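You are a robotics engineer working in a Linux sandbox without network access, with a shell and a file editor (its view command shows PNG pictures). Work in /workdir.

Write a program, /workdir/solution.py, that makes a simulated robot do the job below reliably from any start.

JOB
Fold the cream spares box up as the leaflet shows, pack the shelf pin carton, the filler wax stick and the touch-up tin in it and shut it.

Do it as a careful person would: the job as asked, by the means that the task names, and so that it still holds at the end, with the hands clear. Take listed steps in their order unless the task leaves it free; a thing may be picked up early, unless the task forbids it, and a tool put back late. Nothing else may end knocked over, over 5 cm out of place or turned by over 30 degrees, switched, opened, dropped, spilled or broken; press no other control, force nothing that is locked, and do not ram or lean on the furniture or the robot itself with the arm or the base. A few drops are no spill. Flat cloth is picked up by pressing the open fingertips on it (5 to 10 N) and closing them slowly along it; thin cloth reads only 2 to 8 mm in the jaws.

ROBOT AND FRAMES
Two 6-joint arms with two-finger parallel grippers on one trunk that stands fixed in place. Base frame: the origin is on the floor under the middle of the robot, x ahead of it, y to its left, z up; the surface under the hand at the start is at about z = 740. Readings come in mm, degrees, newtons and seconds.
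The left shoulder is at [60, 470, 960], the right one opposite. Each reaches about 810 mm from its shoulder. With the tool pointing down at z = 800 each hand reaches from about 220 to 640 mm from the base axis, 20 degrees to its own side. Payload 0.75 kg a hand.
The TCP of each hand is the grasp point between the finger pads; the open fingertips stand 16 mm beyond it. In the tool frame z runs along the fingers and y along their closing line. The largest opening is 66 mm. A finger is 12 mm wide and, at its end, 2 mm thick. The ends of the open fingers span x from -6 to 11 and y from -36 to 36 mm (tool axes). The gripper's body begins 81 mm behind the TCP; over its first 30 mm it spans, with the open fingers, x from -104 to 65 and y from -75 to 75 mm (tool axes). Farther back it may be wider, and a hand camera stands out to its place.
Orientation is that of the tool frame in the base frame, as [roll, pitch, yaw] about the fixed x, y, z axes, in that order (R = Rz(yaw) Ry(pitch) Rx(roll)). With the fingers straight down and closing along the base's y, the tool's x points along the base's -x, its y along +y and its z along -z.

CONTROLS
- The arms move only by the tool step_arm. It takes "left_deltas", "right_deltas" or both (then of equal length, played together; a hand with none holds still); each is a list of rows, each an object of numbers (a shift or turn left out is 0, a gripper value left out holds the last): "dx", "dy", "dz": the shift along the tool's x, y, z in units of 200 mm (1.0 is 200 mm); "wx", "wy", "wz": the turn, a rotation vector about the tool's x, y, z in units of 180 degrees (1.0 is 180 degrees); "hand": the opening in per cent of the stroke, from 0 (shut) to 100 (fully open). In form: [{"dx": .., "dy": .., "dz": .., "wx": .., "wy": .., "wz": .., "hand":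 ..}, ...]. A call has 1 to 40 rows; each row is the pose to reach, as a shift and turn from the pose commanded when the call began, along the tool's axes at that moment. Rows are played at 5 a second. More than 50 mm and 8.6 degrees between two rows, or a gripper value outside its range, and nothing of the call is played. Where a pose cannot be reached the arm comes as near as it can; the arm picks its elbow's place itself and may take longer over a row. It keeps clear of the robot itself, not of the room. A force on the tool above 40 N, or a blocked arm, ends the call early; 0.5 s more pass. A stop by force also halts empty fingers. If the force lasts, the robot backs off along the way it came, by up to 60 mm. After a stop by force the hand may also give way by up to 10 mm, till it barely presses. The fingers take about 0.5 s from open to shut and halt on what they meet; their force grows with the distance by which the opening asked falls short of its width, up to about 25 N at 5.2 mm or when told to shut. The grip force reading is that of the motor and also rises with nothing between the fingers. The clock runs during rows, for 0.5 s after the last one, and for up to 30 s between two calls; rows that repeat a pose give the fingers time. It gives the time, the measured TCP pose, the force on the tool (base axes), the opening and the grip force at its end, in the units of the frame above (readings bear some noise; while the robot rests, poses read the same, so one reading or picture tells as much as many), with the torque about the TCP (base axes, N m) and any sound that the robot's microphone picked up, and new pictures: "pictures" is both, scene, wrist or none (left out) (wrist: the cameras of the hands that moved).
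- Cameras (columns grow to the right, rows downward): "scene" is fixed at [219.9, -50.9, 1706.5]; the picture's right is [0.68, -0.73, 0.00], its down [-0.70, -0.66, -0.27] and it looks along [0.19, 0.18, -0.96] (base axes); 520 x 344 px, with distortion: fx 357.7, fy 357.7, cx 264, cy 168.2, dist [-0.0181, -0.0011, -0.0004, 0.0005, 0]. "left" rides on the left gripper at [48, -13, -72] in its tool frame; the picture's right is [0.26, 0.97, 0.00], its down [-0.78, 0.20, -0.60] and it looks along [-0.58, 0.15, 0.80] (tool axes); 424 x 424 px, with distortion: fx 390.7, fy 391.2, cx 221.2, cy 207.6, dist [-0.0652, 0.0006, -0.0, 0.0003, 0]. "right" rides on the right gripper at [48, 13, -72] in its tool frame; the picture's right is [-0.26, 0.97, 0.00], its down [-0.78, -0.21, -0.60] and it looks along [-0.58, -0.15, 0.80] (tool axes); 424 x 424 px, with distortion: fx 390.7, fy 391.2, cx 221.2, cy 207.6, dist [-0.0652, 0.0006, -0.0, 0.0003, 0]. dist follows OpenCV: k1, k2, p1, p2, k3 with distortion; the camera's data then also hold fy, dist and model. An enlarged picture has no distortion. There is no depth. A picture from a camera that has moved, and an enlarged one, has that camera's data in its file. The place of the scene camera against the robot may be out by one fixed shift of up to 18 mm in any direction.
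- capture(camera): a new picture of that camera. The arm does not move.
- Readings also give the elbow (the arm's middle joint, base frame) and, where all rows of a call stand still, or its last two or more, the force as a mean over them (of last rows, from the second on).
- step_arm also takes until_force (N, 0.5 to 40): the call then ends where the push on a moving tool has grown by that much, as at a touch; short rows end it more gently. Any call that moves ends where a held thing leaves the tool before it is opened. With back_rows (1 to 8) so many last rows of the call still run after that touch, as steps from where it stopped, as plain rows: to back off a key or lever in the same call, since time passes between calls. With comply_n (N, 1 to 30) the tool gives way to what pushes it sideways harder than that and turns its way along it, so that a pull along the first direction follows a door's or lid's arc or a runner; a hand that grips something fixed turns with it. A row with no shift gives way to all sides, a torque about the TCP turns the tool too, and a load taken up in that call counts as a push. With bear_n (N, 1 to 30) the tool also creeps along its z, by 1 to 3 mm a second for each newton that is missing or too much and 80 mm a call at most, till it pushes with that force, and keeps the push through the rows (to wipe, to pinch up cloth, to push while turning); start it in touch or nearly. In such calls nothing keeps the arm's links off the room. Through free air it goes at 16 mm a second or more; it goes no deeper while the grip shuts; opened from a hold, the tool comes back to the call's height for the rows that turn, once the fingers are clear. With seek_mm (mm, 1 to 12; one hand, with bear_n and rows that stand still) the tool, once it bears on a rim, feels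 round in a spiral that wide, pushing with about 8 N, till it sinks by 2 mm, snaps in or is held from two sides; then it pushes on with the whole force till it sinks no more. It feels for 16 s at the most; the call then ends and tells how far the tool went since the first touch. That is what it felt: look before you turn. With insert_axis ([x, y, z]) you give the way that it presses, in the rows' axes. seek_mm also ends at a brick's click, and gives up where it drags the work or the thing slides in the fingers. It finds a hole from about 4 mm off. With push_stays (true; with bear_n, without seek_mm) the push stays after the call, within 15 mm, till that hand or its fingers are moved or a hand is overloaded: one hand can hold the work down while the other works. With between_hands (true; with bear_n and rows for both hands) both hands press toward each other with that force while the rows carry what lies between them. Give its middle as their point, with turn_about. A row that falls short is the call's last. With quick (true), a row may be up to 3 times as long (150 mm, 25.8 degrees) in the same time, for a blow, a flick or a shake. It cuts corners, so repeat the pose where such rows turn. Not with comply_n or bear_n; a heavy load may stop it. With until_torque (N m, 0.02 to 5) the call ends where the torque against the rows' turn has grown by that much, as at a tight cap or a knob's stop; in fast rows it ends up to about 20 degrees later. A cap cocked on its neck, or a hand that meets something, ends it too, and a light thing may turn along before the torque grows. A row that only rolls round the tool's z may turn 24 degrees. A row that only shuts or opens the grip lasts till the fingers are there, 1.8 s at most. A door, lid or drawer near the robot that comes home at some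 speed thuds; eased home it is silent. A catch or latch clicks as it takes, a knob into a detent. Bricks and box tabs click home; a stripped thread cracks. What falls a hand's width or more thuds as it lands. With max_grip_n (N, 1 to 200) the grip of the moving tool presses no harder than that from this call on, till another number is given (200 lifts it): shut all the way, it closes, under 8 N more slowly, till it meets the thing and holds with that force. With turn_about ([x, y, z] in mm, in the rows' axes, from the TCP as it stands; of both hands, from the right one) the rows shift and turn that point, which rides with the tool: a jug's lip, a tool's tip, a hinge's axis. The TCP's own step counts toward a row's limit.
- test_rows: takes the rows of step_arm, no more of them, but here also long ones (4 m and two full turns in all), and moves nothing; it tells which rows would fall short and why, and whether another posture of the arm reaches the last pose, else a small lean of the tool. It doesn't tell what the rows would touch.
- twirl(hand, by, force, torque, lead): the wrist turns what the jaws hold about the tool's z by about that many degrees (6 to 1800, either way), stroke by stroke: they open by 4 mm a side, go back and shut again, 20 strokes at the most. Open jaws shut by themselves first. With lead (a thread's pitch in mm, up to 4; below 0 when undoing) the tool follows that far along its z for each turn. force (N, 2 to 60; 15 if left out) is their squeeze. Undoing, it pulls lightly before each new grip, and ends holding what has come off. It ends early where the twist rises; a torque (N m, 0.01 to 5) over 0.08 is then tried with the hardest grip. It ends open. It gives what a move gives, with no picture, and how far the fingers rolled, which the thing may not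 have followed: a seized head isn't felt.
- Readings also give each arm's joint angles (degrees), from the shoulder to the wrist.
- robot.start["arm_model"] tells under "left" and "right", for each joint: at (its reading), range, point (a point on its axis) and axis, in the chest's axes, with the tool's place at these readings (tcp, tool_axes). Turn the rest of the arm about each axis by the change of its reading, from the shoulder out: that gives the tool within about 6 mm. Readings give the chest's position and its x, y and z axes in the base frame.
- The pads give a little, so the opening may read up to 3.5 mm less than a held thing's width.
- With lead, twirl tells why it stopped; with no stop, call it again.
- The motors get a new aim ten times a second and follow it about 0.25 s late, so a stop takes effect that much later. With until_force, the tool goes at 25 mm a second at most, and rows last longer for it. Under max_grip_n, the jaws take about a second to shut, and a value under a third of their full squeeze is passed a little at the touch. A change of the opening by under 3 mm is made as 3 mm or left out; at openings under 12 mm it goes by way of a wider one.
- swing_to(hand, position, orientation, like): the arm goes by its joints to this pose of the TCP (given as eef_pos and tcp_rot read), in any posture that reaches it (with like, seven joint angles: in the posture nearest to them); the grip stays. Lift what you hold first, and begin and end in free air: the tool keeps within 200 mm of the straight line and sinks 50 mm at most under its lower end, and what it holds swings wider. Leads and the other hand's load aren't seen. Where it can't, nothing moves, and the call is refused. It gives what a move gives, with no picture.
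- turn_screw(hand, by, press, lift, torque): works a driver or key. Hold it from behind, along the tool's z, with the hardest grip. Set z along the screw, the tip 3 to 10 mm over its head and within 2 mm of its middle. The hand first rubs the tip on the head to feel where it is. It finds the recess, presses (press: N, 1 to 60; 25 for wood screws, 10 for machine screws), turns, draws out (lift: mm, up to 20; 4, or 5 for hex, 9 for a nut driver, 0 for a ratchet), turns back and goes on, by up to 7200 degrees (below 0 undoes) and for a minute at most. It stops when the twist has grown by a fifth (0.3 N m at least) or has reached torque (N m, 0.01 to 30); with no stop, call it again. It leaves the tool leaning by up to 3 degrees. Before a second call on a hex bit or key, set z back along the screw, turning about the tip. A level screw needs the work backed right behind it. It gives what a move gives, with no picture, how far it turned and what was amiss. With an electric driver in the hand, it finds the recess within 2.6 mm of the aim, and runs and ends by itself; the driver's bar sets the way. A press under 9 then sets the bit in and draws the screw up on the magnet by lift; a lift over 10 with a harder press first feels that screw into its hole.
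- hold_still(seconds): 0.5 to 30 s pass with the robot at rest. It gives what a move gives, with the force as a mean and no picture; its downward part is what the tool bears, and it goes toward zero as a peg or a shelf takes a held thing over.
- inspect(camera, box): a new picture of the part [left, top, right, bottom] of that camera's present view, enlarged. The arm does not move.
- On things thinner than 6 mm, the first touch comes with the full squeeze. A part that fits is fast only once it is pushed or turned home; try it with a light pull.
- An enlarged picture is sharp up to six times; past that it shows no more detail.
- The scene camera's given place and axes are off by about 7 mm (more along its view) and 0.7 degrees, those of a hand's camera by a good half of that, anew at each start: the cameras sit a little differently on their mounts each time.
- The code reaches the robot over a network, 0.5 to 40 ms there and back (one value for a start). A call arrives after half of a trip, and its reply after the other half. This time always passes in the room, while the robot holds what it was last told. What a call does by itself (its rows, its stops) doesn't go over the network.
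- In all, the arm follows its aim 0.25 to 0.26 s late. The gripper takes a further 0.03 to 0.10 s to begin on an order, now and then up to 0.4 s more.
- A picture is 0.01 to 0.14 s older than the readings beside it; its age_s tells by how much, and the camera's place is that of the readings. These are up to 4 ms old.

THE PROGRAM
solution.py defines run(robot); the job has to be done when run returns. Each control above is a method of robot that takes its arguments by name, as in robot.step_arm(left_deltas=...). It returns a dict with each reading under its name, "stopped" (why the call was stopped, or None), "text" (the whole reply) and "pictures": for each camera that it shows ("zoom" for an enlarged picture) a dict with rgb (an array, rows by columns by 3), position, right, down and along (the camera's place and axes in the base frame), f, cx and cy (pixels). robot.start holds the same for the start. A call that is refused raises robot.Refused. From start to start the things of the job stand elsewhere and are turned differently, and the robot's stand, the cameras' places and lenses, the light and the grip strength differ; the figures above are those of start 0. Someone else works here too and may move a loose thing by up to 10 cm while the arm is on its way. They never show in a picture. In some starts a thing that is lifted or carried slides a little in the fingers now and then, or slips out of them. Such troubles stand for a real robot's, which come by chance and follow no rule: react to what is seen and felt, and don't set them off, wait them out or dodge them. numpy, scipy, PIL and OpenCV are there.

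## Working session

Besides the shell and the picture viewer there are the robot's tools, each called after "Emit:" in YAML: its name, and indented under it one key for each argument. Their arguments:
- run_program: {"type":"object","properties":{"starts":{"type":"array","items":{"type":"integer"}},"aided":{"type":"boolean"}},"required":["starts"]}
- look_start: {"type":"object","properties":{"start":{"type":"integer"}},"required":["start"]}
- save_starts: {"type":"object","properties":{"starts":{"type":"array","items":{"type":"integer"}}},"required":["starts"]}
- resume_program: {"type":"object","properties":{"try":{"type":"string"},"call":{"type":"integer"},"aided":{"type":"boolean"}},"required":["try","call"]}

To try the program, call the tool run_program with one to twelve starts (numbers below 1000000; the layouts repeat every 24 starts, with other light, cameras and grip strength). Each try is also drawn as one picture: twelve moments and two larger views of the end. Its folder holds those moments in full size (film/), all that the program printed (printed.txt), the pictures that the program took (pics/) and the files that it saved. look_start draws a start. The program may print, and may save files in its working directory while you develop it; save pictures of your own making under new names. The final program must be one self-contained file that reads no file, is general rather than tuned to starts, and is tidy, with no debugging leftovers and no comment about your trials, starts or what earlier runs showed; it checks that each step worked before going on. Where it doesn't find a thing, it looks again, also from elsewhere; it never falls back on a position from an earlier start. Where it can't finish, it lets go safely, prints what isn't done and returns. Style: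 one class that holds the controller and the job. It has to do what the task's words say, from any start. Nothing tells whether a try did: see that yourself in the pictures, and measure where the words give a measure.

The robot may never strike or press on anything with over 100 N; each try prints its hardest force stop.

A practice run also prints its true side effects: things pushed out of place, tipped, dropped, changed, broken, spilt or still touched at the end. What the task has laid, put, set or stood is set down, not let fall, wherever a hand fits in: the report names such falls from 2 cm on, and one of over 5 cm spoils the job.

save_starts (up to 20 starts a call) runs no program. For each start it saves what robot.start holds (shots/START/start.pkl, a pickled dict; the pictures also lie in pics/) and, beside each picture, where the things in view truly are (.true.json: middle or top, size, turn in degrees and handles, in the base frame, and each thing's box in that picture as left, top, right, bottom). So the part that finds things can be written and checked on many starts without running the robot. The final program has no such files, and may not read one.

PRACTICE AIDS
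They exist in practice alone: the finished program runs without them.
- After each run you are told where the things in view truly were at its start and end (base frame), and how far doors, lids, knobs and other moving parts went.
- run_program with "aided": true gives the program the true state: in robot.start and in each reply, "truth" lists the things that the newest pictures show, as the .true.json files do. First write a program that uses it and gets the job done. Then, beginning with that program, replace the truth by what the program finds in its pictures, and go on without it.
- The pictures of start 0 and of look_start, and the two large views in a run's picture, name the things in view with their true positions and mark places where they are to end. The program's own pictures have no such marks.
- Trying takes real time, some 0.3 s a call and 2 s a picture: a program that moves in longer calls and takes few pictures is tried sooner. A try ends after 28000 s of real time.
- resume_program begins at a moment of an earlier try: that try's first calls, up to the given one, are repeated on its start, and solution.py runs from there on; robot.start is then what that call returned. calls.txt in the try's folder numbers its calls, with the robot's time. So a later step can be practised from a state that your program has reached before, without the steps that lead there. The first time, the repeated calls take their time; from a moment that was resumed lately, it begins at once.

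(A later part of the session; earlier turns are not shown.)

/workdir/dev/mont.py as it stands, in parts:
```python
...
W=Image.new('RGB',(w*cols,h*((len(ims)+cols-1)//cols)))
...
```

```bash
cd /workdir && cat dev/parts/4_control.py; cat dev/mont.py; cat dev/harness.py; cat dev/stub.py
```

```text
class Failed(Exception):
    """A step of the job did not work."""


class BoxPacker:
    """Controls both arms and does the job step by step, checking each step by sight, touch or sound."""

    def __init__(self, robot):
        self.robot = robot
        self.troubles = Failed, robot.Refused, ValueError, cv2.error
        self.readings = robot.start
        self.aim = {hand: self.read_tcp(hand) for hand in SIDE}
        self.offset = {hand: np.zeros(6) for hand in SIDE}
        self.tilt = {hand: np.eye(4) for hand in SIDE}
        self.goal = {hand: self.aim[hand] @ TIP for hand in SIDE}
        self.drag = {hand: np.zeros(6) for hand in SIDE}
        self.push = {hand: np.zeros(3) for hand in SIDE}
        self.grip = {hand: 66.0 for hand in SIDE}
        self.mount = {hand: inv(self.aim[hand]) @ camera_pose(robot.start["pictures"][hand]) for hand in SIDE}
        self.tint = {}
        self.scene_fix = np.eye(4)
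        self.far = np.inf
        self.box = square(FLAT_X)
        self.angles = dict.fromkeys(list(PANELS)[1:], 0.0)
        self.things = {}
        self.load = {hand: 0.0 for hand in SIDE}
        self.clicks = 0
        self.pressed = set()

    def log(self, *a):  # DEV
        pass  # DEV
    fitted = matched = log  # DEV

    # ---- readings
    def call(self, control, **arguments):
        reply = getattr(self.robot, control)(**arguments)
        if "left_eef_pos" in reply:
            self.readings = reply
        self.clicks += reply["text"].count("click")
        return reply

    def read_tcp(self, hand):
        rotation = Rotation.from_euler("xyz", self.readings[hand + "_tcp_rot"], degrees=True)
        return pose(self.readings[hand + "_eef_pos"], rotation.as_matrix())

    def joints(self, hand):
        return solve(hand, self.read_tcp(hand), np.delete(self.readings[hand + "_joint angles"], 2))

    def tcp(self, hand):
        return self.tilt[hand] @ forward(hand, self.joints(hand) + self.offset[hand])

    def joints_for(self, hand, tip, near=None):
        return solve(hand, inv(self.tilt[hand]) @ tip @ inv(TIP), near)

    def tip(self, hand):
        """Where the fingertips truly are, in the box's frame."""
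        return inv(self.box) @ self.tcp(hand) @ TIP

    def opening(self, hand):
        return self.readings[hand + "_gripper_width"]

    def look(self, camera, points=None):
        """A new picture; given points in the base frame, it is enlarged to just hold them."""
        if points is None:
            self.wait(0.5)
            return self.call("capture", camera=camera)["pictures"][camera]
        whole = self.robot.start["pictures"][camera]
        pixels, size = project(whole, self.scene_fix @ camera_pose(whole), points), vec(*whole["rgb"].shape[1::-1])
        window = np.r_[np.clip(pixels.min(0) - 12, 0, size - 60), np.clip(pixels.max(0) + 12, 60, size)]
        return self.call("inspect", camera=camera, box=window.astype(int).tolist())["pictures"]["zoom"]

    def view(self, camera, points=None):
        """A balanced picture with its camera's true place; only the scene camera zooms in on the points."""
        if camera in SIDE:
            picture, tcp = self.look(camera), self.tcp(camera)
            fingers = np.split(apply(tcp @ TIP, finger_points(self.opening(camera), (0, 65))), 2)
            return balanced(picture, tcp @ self.mount[camera], self.tint[camera], fingers)
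        picture = self.look(camera, points)
        return balanced(picture, self.scene_fix @ camera_pose(picture), self.tint[camera])

    # ---- motion
    def swing(self, hand, tip):
        """By the joints to a fingertip pose in the base frame."""
        joints = self.joints_for(hand, tip)
        aim = forward(hand, joints - self.offset[hand] - SAG * weight_torque(hand, joints))
        self.call("swing_to", hand=hand, position=aim[:3, 3].tolist(), like=np.insert(joints, 2, 0).tolist(),
                  orientation=Rotation.from_matrix(aim[:3, :3]).as_euler("xyz", degrees=True).tolist())
        self.aim[hand], self.goal[hand], self.drag[hand] = aim, tip, np.zeros(6)

    def aims(self, hand, path):
        """For each row of a path, the TCP pose to command so that the soft joints end up there."""
        joints = self.joints_for(hand, self.goal[hand], self.joints(hand) + self.offset[hand])
        drag = self.drag[hand]
        for tip, push, _ in path:
            before, joints = joints, self.joints_for(hand, tip, joints)
            weight = weight_torque(hand, joints)
            stiction = STICTION + LOAD_STICTION * abs(weight)
            drag = np.clip(drag + 4 * (joints - before), -stiction, stiction)
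            _, points, joint_axes = linkage(hand, joints)
            load = (joint_axes * np.cross(tip[:3, 3] - points, push / 1000)).sum(1)
            yield forward(hand, joints - self.offset[hand] - SAG * weight + drag + SOFTNESS * load), drag

    def play(self, paths, **options):
        """Plays rows of (fingertip pose, push, opening) in the base frame."""
        count, first = max(len(path) for path in paths.values()), 0
        while first < count:
            parts = {hand: [path[min(i, len(path) - 1)] for i in range(first, min(first + 40, count))]
                     for hand, path in paths.items()}
            aims = {hand: list(self.aims(hand, part)) for hand, part in parts.items()}
            reply = self.call("step_arm", **options, **{
                hand + "_deltas": [delta(inv(self.aim[hand]) @ aim, row[2]) for (aim, _), row in zip(aims[hand], part)]
                for hand, part in parts.items()})
            stop = reply["stopped"] or ("a pose was out of reach" if "out of reach" in reply["text"] else "")
            stop_row = re.search(r"row (\d+)", stop)
            played = int(stop_row[1]) if stop_row else min(40, count - first)
            for hand, part in parts.items():
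                self.goal[hand], self.push[hand], self.grip[hand] = part[played - 1]
                self.aim[hand], self.drag[hand] = aims[hand][played - 1]
            slipped = any(self.opening(hand) < self.load[hand] - 8 for hand in paths)
            if slipped or stop and "left the tool" not in stop:
                for hand in SIDE:
                    self.take_aim(hand, self.tcp(hand) @ TIP)
                raise Failed("the thing slipped out of the fingers" if slipped else stop)
            if stop:
                holds = {hand: [(self.goal[hand], self.push[hand], self.grip[hand])] for hand in SIDE}
                for hand in SIDE:
                    self.take_aim(hand, self.goal[hand])
                self.play(holds)
            first += played

    def take_aim(self, hand, tip):
        """After a stop the commanded pose is unknown; a swing on the spot sets it anew."""
        self.aim[hand], self.goal[hand], self.push[hand] = self.read_tcp(hand), tip, np.zeros(3)
        with suppress(self.robot.Refused):
            self.swing(hand, tip)

    def line(self, hand, *waypoints, speed=150.0, grip=None, push=None):
        """Rows through waypoints in the box's frame; grip and push hold one value for all or one for each."""
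        rows = [(self.goal[hand], self.push[hand], self.grip[hand] if grip is None or np.ndim(grip) else grip)]
        pushes = np.broadcast_to(rows[0][1] if push is None else np.array(push) @ self.box[:3, :3].T, (len(waypoints), 3))
        grips = np.broadcast_to(rows[0][2] if grip is None else grip, len(waypoints))
        for waypoint, force, opening in zip(waypoints, pushes, grips):
            (a, pushed, opened), b = rows[-1], self.box @ waypoint
            count = max(5 * norm(b[:3, 3] - a[:3, 3]) / speed, norm(rotvec(a[:3, :3].T @ b[:3, :3])) / 7,
                        norm(force - pushed) / 2.5, 1)
            for share in np.linspace(0, 1, int(np.ceil(count - 1e-6)) + 1)[1:]:
                rows.append((blend(a, b, share), pushed + share * (force - pushed), opened + share * (opening - opened)))
        return rows[1:]

    def move(self, hand, *waypoints, speed=150.0, grip=None, push=None, **options):
        return self.play({hand: self.line(hand, *waypoints, speed=speed, grip=grip, push=push)}, **options)

    def at(self, hand):
        return inv(self.box) @ self.goal[hand]

    def shift(self, hand, step=(0, 0, 0), **options):
        return self.move(hand, pose(step) @ self.at(hand), **options)

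    def wait(self, seconds):
        self.call("hold_still", seconds=seconds)

    def travel(self, hand, tip):
        """The fingertips go straight to a pose while the wrist turns the way its joints allow."""
        start, end = self.goal[hand], self.box @ tip
        a, b = solve(hand, start @ inv(TIP)), solve(hand, end @ inv(TIP))
        way = [pose(start[:3, 3] + s * (end - start)[:3, 3], forward(hand, a + s * (b - a))[:3, :3])
               for s in np.linspace(0, 1, int(norm(b[3:] - a[3:]) / 20) + 3)[1:]]
        self.move(hand, *[inv(self.box) @ t for t in way], speed=220)

    def gate(self, hand, tip):
        """The pose moved out to this hand's side, where the wrist can turn clear of the box."""
        return pose(SIDE[hand] * max(GATE - SIDE[hand] * tip[0, 3], 0) * X) @ tip

    def hover(self, hand, tip, height=110):
        """Goes to a place above this pose; from rest it comes in sideways, already turned."""
        above, now = pose((*tip[:2, 3], height), tip[:3, :3]), self.at(hand)
        if SIDE[hand] * now[0, 3] > GATE and now[2, 3] > 150:
            self.swing(hand, self.box @ pose(max(100 - height, 0) * Z) @ self.gate(hand, above))
            self.move(hand, above, speed=220)
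            return
        if now[2, 3] < height - 5:
            self.shift(hand, (height - now[2, 3]) * Z)
        self.travel(hand, above)

    def park(self, hand):
        """Takes a raised hand out of the scene camera's way."""
        self.swing(hand, pose((330, -450 * SIDE[hand], 990), axes(-Z, -X)))

    def withdraw(self, hand, height=100):
        """Rises, leaves sideways and rests where the hand's camera watches the box."""
        watch = square(TRAY_X) @ pose((320 * SIDE[hand], 20, 230), lean(hand, 0, 72))
        if np.allclose(self.goal[hand], watch):
            return
        now = self.at(hand)
        above = pose(max(height - now[2, 3], 0) * Z) @ now
        self.move(hand, now, above, self.gate(hand, above), push=0 * Z)
        self.swing(hand, watch)
        if self.grip[hand] < 66:
            self.shift(hand, grip=66)

    def outer_first(self):
        return sorted(SIDE, key=lambda hand: -SIDE[hand] * self.at(hand)[0, 3])

    def rest(self):
        for hand in self.outer_first():
            self.withdraw(hand)

    def let_go(self):
        for hand in self.outer_first():
            try:
                self.shift(hand, push=0 * Z)
                if self.opening(hand) > 0.5:
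                    self.shift(hand, grip=min(max(self.opening(hand) + 8, 18), 66), max_grip_n=200)
                self.withdraw(hand, 125)
            except self.troubles as trouble:
                print(f"The {hand} hand could not withdraw: {trouble}")

    def press(self, hand, place, rotation, force=18.0, height=110, opening=0):
        """Holds the card down with the fingertips."""
        tip = standing(place, rotation)
        self.hover(hand, tip, height)
        self.move(hand, self.at(hand), self.at(hand), pose(10 * Z) @ tip, grip=opening)
        for push in (8, force):
            self.move(hand, tip, tip, speed=20, push=[self.push[hand], -push * Z])
            if not -6 < self.tip(hand)[2, 3] - tip[2, 3] < 8 + force - push:
                raise Failed("the fingertips did not meet the card where it was seen")

    def pinch(self, hand, name):
        self.shift(hand, grip=0, max_grip_n=200)
        if not 0.5 < self.opening(hand) < 8:
            raise Failed(f"the fingers missed the {name}")

    def unpress(self, hand):
        self.move(hand, self.at(hand), pose(10 * Z) @ self.at(hand), push=0 * Z, speed=40)

import sys,glob
from PIL import Image,ImageDraw
# mont.py run cols scale [ids...]  -> tmp/a.png
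run=sorted(glob.glob(f'/workdir/runs/{sys.argv[1]}*'))[-1]; cols=int(sys.argv[2]); sc=float(sys.argv[3])
fs=sorted(f for f in glob.glob(run+'/pics/*.png') if '/000_' not in f)
if len(sys.argv)>4:
    sel=[]
    for a in sys.argv[4:]:
        if ':' in a: sel+=fs[slice(*[int(x) if x else None for x in a.split(':')])]
        else: sel+=[f for f in fs if f.split('/')[-1].startswith(a.zfill(3)+'_')]
    fs=sel
ims=[Image.open(f).convert('RGB') for f in fs]
w=int(max(i.width for i in ims)*sc); h=int(max(i.height for i in ims)*sc)
W=Image.new('RGB',(w*cols,h*((len(ims)+cols-1)//cols)))
for k,(f,i) in enumerate(zip(fs,ims)):
    if i.width==i.height: i=i.rotate(180)
    i=i.point(lambda v:int(255*(v/255)**0.75))
    i=i.resize((int(i.width*sc),int(i.height*sc)),Image.LANCZOS); ImageDraw.Draw(i).text((3,3),f.split('/')[-1][:-4],fill=(0,255,0))
    W.paste(i,((k%cols)*w,(k//cols)*h))
W.save('/workdir/tmp/a.png'); print(run,len(ims),W.size)
"""Dev only: logging, records, checkpoints, truth-based sight."""
import pickle, time, os, glob, traceback, sys
from lib import true_box
from job import *
SHORT={'back wall':'BW','front wall':'FW','left back ear':'LBE','left front ear':'LFE','right back ear':'RBE','right front ear':'RFE','left inner wall':'LI','right inner wall':'RI','left wall top':'LT','right wall top':'RT','left outer wall':'LO','right outer wall':'RO','lid':'LID','tuck flap':'TUCK','left lid wing':'LW','right lid wing':'RW'}
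def where(n=3): return '/'.join([f.name for f in traceback.extract_stack() if f.filename.endswith('job.py') and f.name not in('work','attempt','move','shift','play','call','look','__enter__','__exit__','<listcomp>')][-n:])
class Harness(BoxPacker):
    stop_after=None; tries=9
    def __init__(s,robot):
        s._f=open('log.txt','w'); s._t0=time.time(); s._rec=[]; s._moves=[]; s.n=0; s._truth=None; s.known={}; s.items={}; s.step=0; s.raw_box=None
        st=int(os.getcwd().split('_start')[-1].split('_')[0]); st=st if os.path.exists(f'/workdir/shots/{st}/start.pkl') else st%24
        if len(robot.start.get('pictures') or {})<3: robot.start['pictures']=pickle.load(open(f"/workdir/shots/{st}/start.pkl",'rb'))['pictures']
        super().__init__(robot); s.note(robot.start); s.resumed=None
        if robot.start.get('clock',0)>0:
            key=s._key(robot.start); fs=sorted(glob.glob(f'/workdir/runs/*/ck_*_{key}.pkl'))
            if not fs:
                st=os.getcwd().split('_start')[-1].split('_')[0]
                fs=sorted(glob.glob(f'/workdir/runs/*_start{st}/ck_*.pkl'),key=lambda f:(-round(abs(float(f.split('_')[-2])-robot.start['clock']),0),f))
            s.__dict__.update(pickle.load(open(fs[-1],'rb'))); s.resumed=fs[-1]; s.log('resumed',fs[-1],key)
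    def _key(s,r): return f"{r['clock']:.1f}_{round(r['left_eef_pos'][0])}"
    def log(s,*a):
        np.set_printoptions(precision=1,suppress=True,linewidth=250)
        print(f"[{s.n} {s.readings.get('clock',0):.0f}s]",*[round(float(x),2) if isinstance(x,(float,np.floating)) else x for x in a],file=s._f,flush=True)
    def note(s,r):
        t=r.get('truth')
        if not t: return
        s._truth=t; s.known.update({x['name'][17:]:x['now'] for x in t if 'now' in x}); s.items.update({x['name']:x for x in t if x['name'] in THINGS})
        b=[x for x in t if x['name']=='cream spares box']
        if b: s.raw_box=true_box(t,all(abs(a)<2 for a in s.known.values())); s.btilt=b[0]['tilt']
    def true_box(s): return s.gauge@s.raw_box
    def true_thing(s,n): x=s.items[n]; return s.gauge@pose((*x['centre'][:2],x['foot_top_z'][0]),turn(Z,x['yaw']))
    def call(s,control,**k):
        try: r=super().call(control,**k)
        except s.robot.Refused as e: s.n+=1; s.log('! REFUSED',control,where(),e); raise
        s.n+=1; s.note(r)
        if r.get('stopped'): s.log('! STOPPED',where(),r['stopped'])
        ex=[l for l in r['text'].split('\n') if not l.startswith(('left_','right_','chest','clock','taken','stops so far')) and 'times; it has' not in l and 'joints allow' not in l and (r.get('stopped') or '##') not in l]
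        if ex: s.log('! text:',where(),ex)
        for c,p in (r.get('pictures') or {}).items():
            s._rec.append(dict(n=s.n,cam=k.get('camera',c),pic=p,known=dict(s.known),items=dict(s.items),raw_box=s.raw_box,gauge=getattr(s,'gauge',None),angles=dict(s.angles),things=dict(s.things),read={a:b for a,b in s.readings.items() if a not in('pictures','text','truth','arm_model')},box=s.box.copy(),offset=dict(s.offset),tilt=dict(s.tilt),tint=dict(s.tint),mount=dict(s.mount),scene_fix=s.scene_fix.copy(),tag=getattr(s,'tag',None),where=where(),step=s.step))
        return r
    def play(s,paths,**k):
        a0=dict(s.known); b0=s.raw_box; start={h:(s.goal[h],0,s.grip[h]) for h in SIDE}
        try: return super().play(paths,**k)
        finally:
            s._moves.append(dict(n=s.n,where=where(),box=s.box.copy(),paths={h:[start[h]]+list(paths.get(h,[])) for h in SIDE},a0=a0,a1=dict(s.known)))
            o=[]
            for h in paths:
                T=s.tip(h); o+=[h[0],T[:3,3],'e',T[:3,3]-s.at(h)[:3,3],'F',(s.box[:3,:3].T@s.readings[h+'_force']).round().astype(int),'w',s.opening(h)]
            o+=[f'{SHORT[k]}={v:.0f}' for k,v in s.known.items() if abs(v-a0.get(k,0))>1.2]
            if b0 is not None:
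                D=inv(b0)@s.raw_box
                if norm(D[:2,3])>1.5 or abs(D[1,0])>.012 or s.btilt>1: o+=['BOXMOVE',D[:2,3],rotvec(D[:3,:3])[2],'tilt',s.btilt]
            s.log(' .',where(),*o)
    def attempt(s,name,action,done):
        count=[0]
        def act():
            count[0]+=1
            if count[0]>s.tries: raise KeyError('dev: too many tries')
            s.log('DO',name,count[0])
            try: action()
            except Exception as e: s.log('! FAIL',repr(e)[:200],[f'{x.name}:{x.lineno}' for x in traceback.extract_tb(e.__traceback__)][1:]); raise
        a0=dict(s.known); super().attempt(name,act,done); s.step+=1
        if count[0]:
            s.checkpoint(); s.log('DONE',s.step,name,'x',count[0],*[f'{SHORT[k]}={v:.0f}' for k,v in s.known.items() if abs(v-a0.get(k,0))>1.5],'box',s.box[:2,3],rotvec(s.box[:3,:3])[2])
    def checkpoint(s):
        r=s.call('hold_still',seconds=0.5)
        pickle.dump({k:v for k,v in s.__dict__.items() if not k.startswith('_') and k not in('robot','readings')},open(f'ck_{s.n}_s{s.step}_{s._key(r)}.pkl','wb'))
    def survey(s):
        super().survey()
        if s.raw_box is not None: s.gauge=s.box@inv(s.raw_box); s.log('gauge',apply(s.gauge,s.raw_box[:3,3])-s.raw_box[:3,3],rotvec(s.gauge[:3,:3]))
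    def locate(s,*names): s.tag=('locate',s.n,names); super().locate(*names); s.tag=None
    def spot_thing(s,name,*a):
        s.tag=('spot',s.n,name); r=super().spot_thing(name,*a); s.tag=None; return r
    def fitted(s,views,box,a,names,misfit):
        if s.raw_box is None: D=inv(s.box)@box; return s.log('  V',where(2),f'mis={misfit:.3f}','moved',D[:2,3],rotvec(D[:3,:3])[2],*[f"{SHORT[n]}={a[n]:.0f}" for n in a if n in names or abs(a[n]-s.angles[n])>2])
        D=inv(s.true_box())@box; e=np.r_[D[:2,3],rotvec(D[:3,:3])[2]]; K=s.known
        bad=[n for n in a if abs(a[n]-K[n])>(7 if n in names or n in('lid','front wall','back wall') else 22)]
        s.log('? V' if bad or abs(e[:2]).max()>2.5 or abs(e[2])>1 or misfit>.025 else '  V',where(2),f'mis={misfit:.3f}',e,*[f"{SHORT[n]}={a[n]:.0f}/{K[n]:.0f}" for n in a if n in names or n in bad])
    def matched(s,name,camera,place,score):
        if name not in s.items: return s.log('  T',name,camera,score,place[:2,3])
        D=inv(s.true_thing(name))@place; e=np.r_[D[:2,3],0 if is_round(name) else (rotvec(D[:3,:3])[2]+90)%180-90]; hit=score>(.1 if camera=='box' else .25)
        s.log('? T' if hit and abs(e).max()>6 or not hit and (camera!='box' or abs(e).max()<50) else '  T',name,camera,score,e)
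    def steps(s): return super().steps()[s.step:s.stop_after]
    def main(s,f=None):
        try: (f or s.work)()
        except Exception as e: s.log('! CRASH',traceback.format_exc(limit=-2))
        [pickle.dump(s._rec[i:i+25],open(f'rec{i//25:03}.pkl','wb')) for i in range(0,len(s._rec),25)]; pickle.dump(s._moves,open('moves.pkl','wb')); s.log('END step',s.step,'real time',time.time()-s._t0,'cpu',time.process_time())
import sys; sys.path.insert(0,'/workdir/dev')
from harness import *
def run(robot):
    Harness(robot).main()
```

View /workdir/runs/082_start2422/film.png

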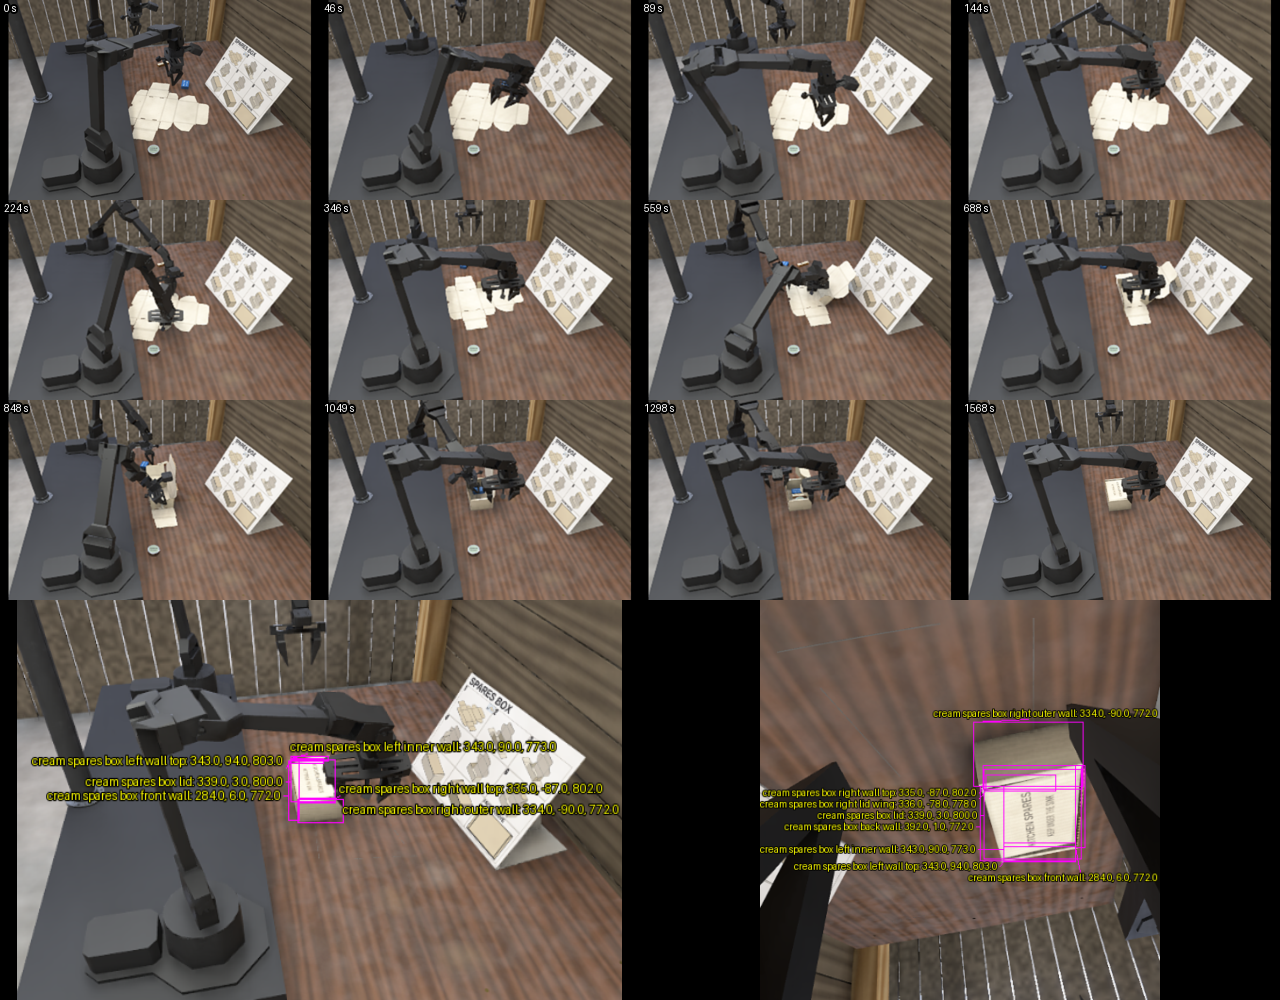

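```bash
cd /workdir && tail -5 runs/082_start2422/calls.txt | cut -c1-400; ls runs/082_start2422/pics | sort -n | tail -12; cat runs/082_start2422/pics/1047_*.json | head -c 1500; echo; cat dev/t_mis2.py; cat dev/data.py; cat dev/t_fit.py; nproc
```

```text
1043 1559.8 s capture
1044 1565.7 s step_arm
1045 1566.4 s step_arm
1046 1567.1 s step_arm
1047 1567.8 s step_arm
1084_right.json
1084_right.png
1091_zoom.json
1091_zoom.png
1093_left.json
1093_left.png
1105_zoom.json
1105_zoom.png
1107_left.json
1107_left.png
1109_right.json
1109_right.png

import glob,pickle
from job import *
from multiprocessing import Pool
def one(d):
    out=[]
    for f in sorted(glob.glob(d+'/rec*.pkl')):
        for r in pickle.load(open(f,'rb')):
            if r['cam']!='scene' or not r['tag'] or r['tag'][0]!='locate' or r['gauge'] is None: continue
            p=r['pic']; v=balanced(p,r['scene_fix']@camera_pose(p),r['tint']['scene']); row=[r['step']]
            for sh in ((0,0,0),(8,0,0),(0,8,0),(15,15,0)):
                m=sketch(v,r['gauge']@r['raw_box']@pose(sh),panel_poses({**r['angles'],**r['known']}))==FACE
                w,c,ws=v['wood'][m].sum(),v['card'][m].sum(),(v['wood'][m]>.99).sum()
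                row+=[(w+50)/(w+c+50),(ws+50)/(ws+c+50)]
            out.append(row)
    return d,np.array(out)
np.set_printoptions(precision=3,suppress=True,linewidth=200)
for d,o in Pool(6).map(one,sorted(glob.glob('/workdir/runs/05[479]_*'))):
    if len(o): print(d[14:],len(o),'true max',o[:,1:3].max(0),'off 8/8/21 median old',np.median(o[:,3::2],0),'new',np.median(o[:,4::2],0))
import sys,glob,pickle
sys.path.insert(0,'/workdir/dev')
from job import *
from harness import SHORT
def recs(run,start): return sum([pickle.load(open(f,'rb')) for f in sorted(glob.glob(f'/workdir/runs/{run}_start{start}/rec*.pkl'))],[])
def groups(run,start,kind='locate'):
    G={}
    for r in recs(run,start):
        if r['tag'] and r['tag'][0]==kind: G.setdefault(r['tag'],[]).append(r)
    return list(G.values())
def cam_of(r):
    if r['cam']=='scene': return r['scene_fix']@camera_pose(r['pic'])
    h=r['cam']; R=r['read']; t=pose(R[h+'_eef_pos'],Rotation.from_euler('xyz',R[h+'_tcp_rot'],degrees=True).as_matrix())
    return r.get('tilt',{h:np.eye(4)})[h]@forward(h,solve(h,t,np.delete(R[h+'_joint angles'],2))+r['offset'][h])@r['mount'][h]
def tbox(r): return r['gauge']@r['raw_box']
def draw(r,cam,box,angles,col=(0,255,0),im=None,k=1):
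    if im is None: im=cv2.resize(r['pic']['rgb'],None,fx=k,fy=k,interpolation=cv2.INTER_CUBIC)
    for n in PANELS:
        o=PANELS[n][2]; o=np.vstack([np.linspace(a,b,5)[:-1] for a,b in zip(o,np.roll(o,-1,0))])
        px=(project(r['pic'],cam,apply(box@panel_pose(n,angles),o))+.5)*k-.5
        cv2.polylines(im,[(np.clip(px,-3000,3000)*8).astype(np.int32)],True,col,1,cv2.LINE_AA,3)
    return im
def sheet(ims,cols,h=300,name='a'):
    ims=[cv2.resize(i,None,fx=h/max(i.shape[:2]),fy=h/max(i.shape[:2]),interpolation=cv2.INTER_AREA) for i in ims]
    W=np.zeros((h*((len(ims)+cols-1)//cols),h*cols,3),np.uint8)
    for k,i in enumerate(ims): W[k//cols*h:k//cols*h+i.shape[0],k%cols*h:k%cols*h+i.shape[1]]=i if i.ndim==3 else i[...,None]
    cv2.imwrite(f'/workdir/tmp/{name}.png',W[...,::-1])
def label(im,t):
    im=im.copy(); cv2.putText(im,t,(5,int(28*max(im.shape)/500)),0,.8*max(im.shape)/500,(0,255,255),2); return im
def view_of(q,tint=None):
    c=cam_of(q); h=q['cam']; tint=tint or q['tint']
    return balanced(q['pic'],c,tint[h],() if h=='scene' else np.split(apply(c@inv(q['mount'][h])@TIP,finger_points(q['read'][h+'_gripper_width'],(0,65))),2))
from data import *
import time
np.set_printoptions(precision=1,suppress=True,linewidth=220)
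def prep(run,st):
    R=recs(run,st); z=[r for r in R if r['where']=='survey'][0]; g=[r for r in R if r['gauge'] is not None][0]
    rough=inv(g['box'])@g['scene_fix']@camera_pose(z['pic'])
    cam,info=refine_camera(z['pic'],rough,np.zeros(z['pic']['rgb'].shape[:2],bool),(12,8,5,3,3))
    fix=g['box']@cam@inv(camera_pose(z['pic']))
    for r in R: r['scene_fix']=fix; r['gauge']=g['gauge']
    G={}
    for r in R:
        if r['tag']: G.setdefault(r['tag'],[]).append(r)
    L=[g for t,g in G.items() if t[0]=='locate']
    tint={r['cam']:card_tint([(r['pic'],inv(tbox(r))@cam_of(r))]) for r in L[0]}
    return L,tint
if __name__=='__main__':
  for st in eval(sys.argv[1]):
    L,tint=prep('052',st); E=[]; t0=time.time()
    for i,g in enumerate(L):
        r=g[-1]; K=r['known']; names=r['tag'][2]
        names=[n for n in names]
        if r['where']=='fold_side' or 'shut_lid' in r['where']: r['angles']=dict(K)
        views=[view_of(q,tint) for q in g if q['cam']=='scene' or q['read'][q['cam']+'_gripper_width']>15]
        box,a,mis=fit_box(views,r['box'],r['angles'],names,False)
        D=inv(tbox(r))@box; e=np.r_[D[:2,3],rotvec(D[:3,:3])[2]]; E.append(np.r_[e,mis])
        bad=[n for n in a if abs(a[n]-K[n])>(7 if n in names or n in('lid','front wall','back wall') else 22)]
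        if bad or abs(e[:2]).max()>2 or abs(e[2])>1 or mis>.025: print(st,i,r['where'][-40:],f'mis={mis:.3f}',e,*[f"{SHORT[n]}={a[n]:.0f}/{K[n]:.0f}" for n in a if n in names or n in bad],flush=True)
    E=np.array(E); print(st,len(L),'med abs',np.median(abs(E),0)*[1,1,1,100],'p90',np.percentile(abs(E),90,0)*[1,1,1,100],round(time.time()-t0),flush=True)
2cat: 'runs/082_start2422/pics/1047_*.json': No such file or directory
```

```bash
cd /workdir && for s in 2419 2422; do echo $s; grep -n "inspect\|capture" runs/082_start$s/calls.txt | tail -45 | awk '{print $1,$2,$3,$4,$5,$6}' | cut -c1-60 | paste - - - ; done; grep -n -i "stop" runs/082_start2421/calls.txt | cut -c1-300 | head
```

```text
2419
874:874 1296.8 s inspect  	876:876 1297.8 s capture  	893:893 1334.6 s inspect  
895:895 1335.7 s capture  	897:897 1336.8 s capture  	898:898 1338.6 s inspect  
900:900 1339.6 s capture  	902:902 1340.7 s capture  	909:909 1350.6 s inspect  
911:911 1351.7 s capture  	928:928 1387.6 s inspect  	930:930 1388.7 s capture  
932:932 1389.7 s capture  	933:933 1391.7 s inspect  	935:935 1392.8 s capture  
937:937 1393.9 s capture  	938:938 1394.8 s inspect  	940:940 1395.8 s capture  
942:942 1396.9 s capture  	948:948 1410.7 s inspect  	950:950 1411.8 s capture  
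962:962 1436.4 s inspect  	964:964 1437.5 s capture  	966:966 1438.5 s capture  
967:967 1444.0 s inspect  	969:969 1445.1 s capture  	971:971 1446.2 s capture  
981:981 1476.2 s inspect  	983:983 1477.2 s capture  	985:985 1478.3 s capture  
995:995 1507.2 s inspect  	997:997 1508.3 s capture  	999:999 1509.4 s capture  
1009:1009 1538.8 s inspect  	1011:1011 1539.9 s capture  	1013:1013 1541.0 s capture  
1023:1023 1570.8 s inspect  	1025:1025 1571.8 s capture  	1027:1027 1572.9 s capture  
1037:1037 1602.1 s inspect  	1039:1039 1603.2 s capture  	1041:1041 1604.3 s capture  
1051:1051 1634.5 s inspect  	1053:1053 1635.6 s capture  	1055:1055 1636.7 s capture  
2422
854:854 1251.8 s capture  	855:855 1253.8 s inspect  	857:857 1254.8 s capture  
859:859 1255.9 s capture  	866:866 1265.6 s inspect  	868:868 1266.7 s capture  
885:885 1302.8 s inspect  	887:887 1303.8 s capture  	889:889 1304.9 s capture  
890:890 1307.0 s inspect  	892:892 1308.1 s capture  	894:894 1309.1 s capture  
895:895 1310.2 s inspect  	897:897 1311.2 s capture  	899:899 1312.3 s capture  
905:905 1326.7 s inspect  	907:907 1327.8 s capture  	919:919 1352.2 s inspect  
921:921 1353.2 s capture  	923:923 1354.3 s capture  	929:929 1368.3 s inspect  
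931:931 1369.3 s capture  	943:943 1393.8 s inspect  	945:945 1394.8 s capture  
947:947 1395.8 s capture  	953:953 1409.3 s inspect  	955:955 1410.4 s capture  
967:967 1434.8 s inspect  	969:969 1435.8 s capture  	971:971 1436.9 s capture  
977:977 1450.6 s inspect  	979:979 1451.6 s capture  	991:991 1476.5 s inspect  
993:993 1477.5 s capture  	995:995 1478.5 s capture  	1001:1001 1491.4 s inspect  
1003:1003 1492.4 s capture  	1015:1015 1516.4 s inspect  	1017:1017 1517.5 s capture  
1019:1019 1518.5 s capture  	1025:1025 1532.5 s inspect  	1027:1027 1533.5 s capture  
1039:1039 1557.7 s inspect  	1041:1041 1558.8 s capture  	1043:1043 1559.8 s capture  
```

```bash
cd /workdir && python3 dev/mont.py 082_start2422 5 0.55 -33:-13; cat runs/082_start2422/pics/1105_zoom.json; cat runs/082_start2422/pics/1107_left.json
```

```text
/workdir/runs/082_start2422 20 (1430, 932)
{"position": [149.7, -1074.2, 1601.0], "right": [0.9795, -0.2013, 0.0], "down": [-0.1213, -0.5902, -0.7981], "along": [0.1606, 0.7818, -0.6025], "f": 1942.1, "cx": 291.8, "cy": 199.5, "age_s": 0.034}{"position": [350.0, 393.5, 1038.8], "right": [0.9544, 0.2646, -0.1385], "down": [0.2689, -0.5601, 0.7836], "along": [0.1297, -0.7851, -0.6056], "f": 390.7, "cx": 221.2, "cy": 207.6, "fy": 391.2, "dist": [-0.0652, 0.0006, -0.0, 0.0003, 0], "model": "radial", "age_s": 0.043}
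```

View /workdir/tmp/a.png

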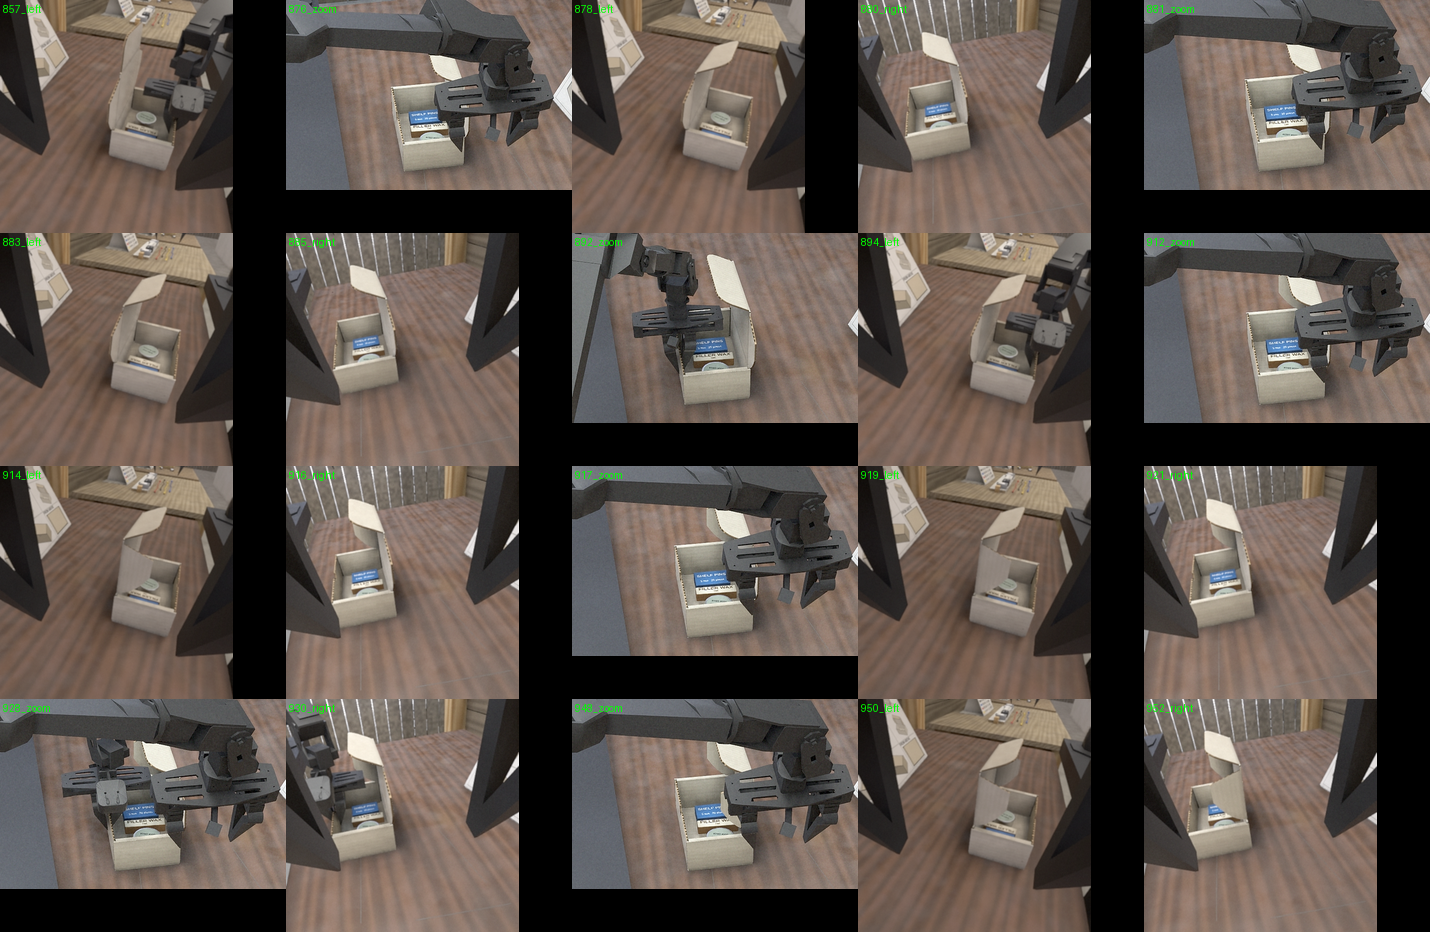

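```bash
cd /workdir && python3 dev/mont.py 082_start2422 5 0.55 -10:; cp tmp/a.png tmp/b.png; python3 dev/mont.py 082_start2419 5 0.55 -10:; python3 -c "
from PIL import Image
a=Image.open('tmp/b.png');b=Image.open('tmp/a.png');W=Image.new('RGB',(max(a.width,b.width),a.height+b.height));W.paste(a,(0,0));W.paste(b,(0,a.height));W.save('tmp/a.png')"
```

```text
/workdir/runs/082_start2422 10 (1430, 466)
/workdir/runs/082_start2419 10 (1430, 466)
```

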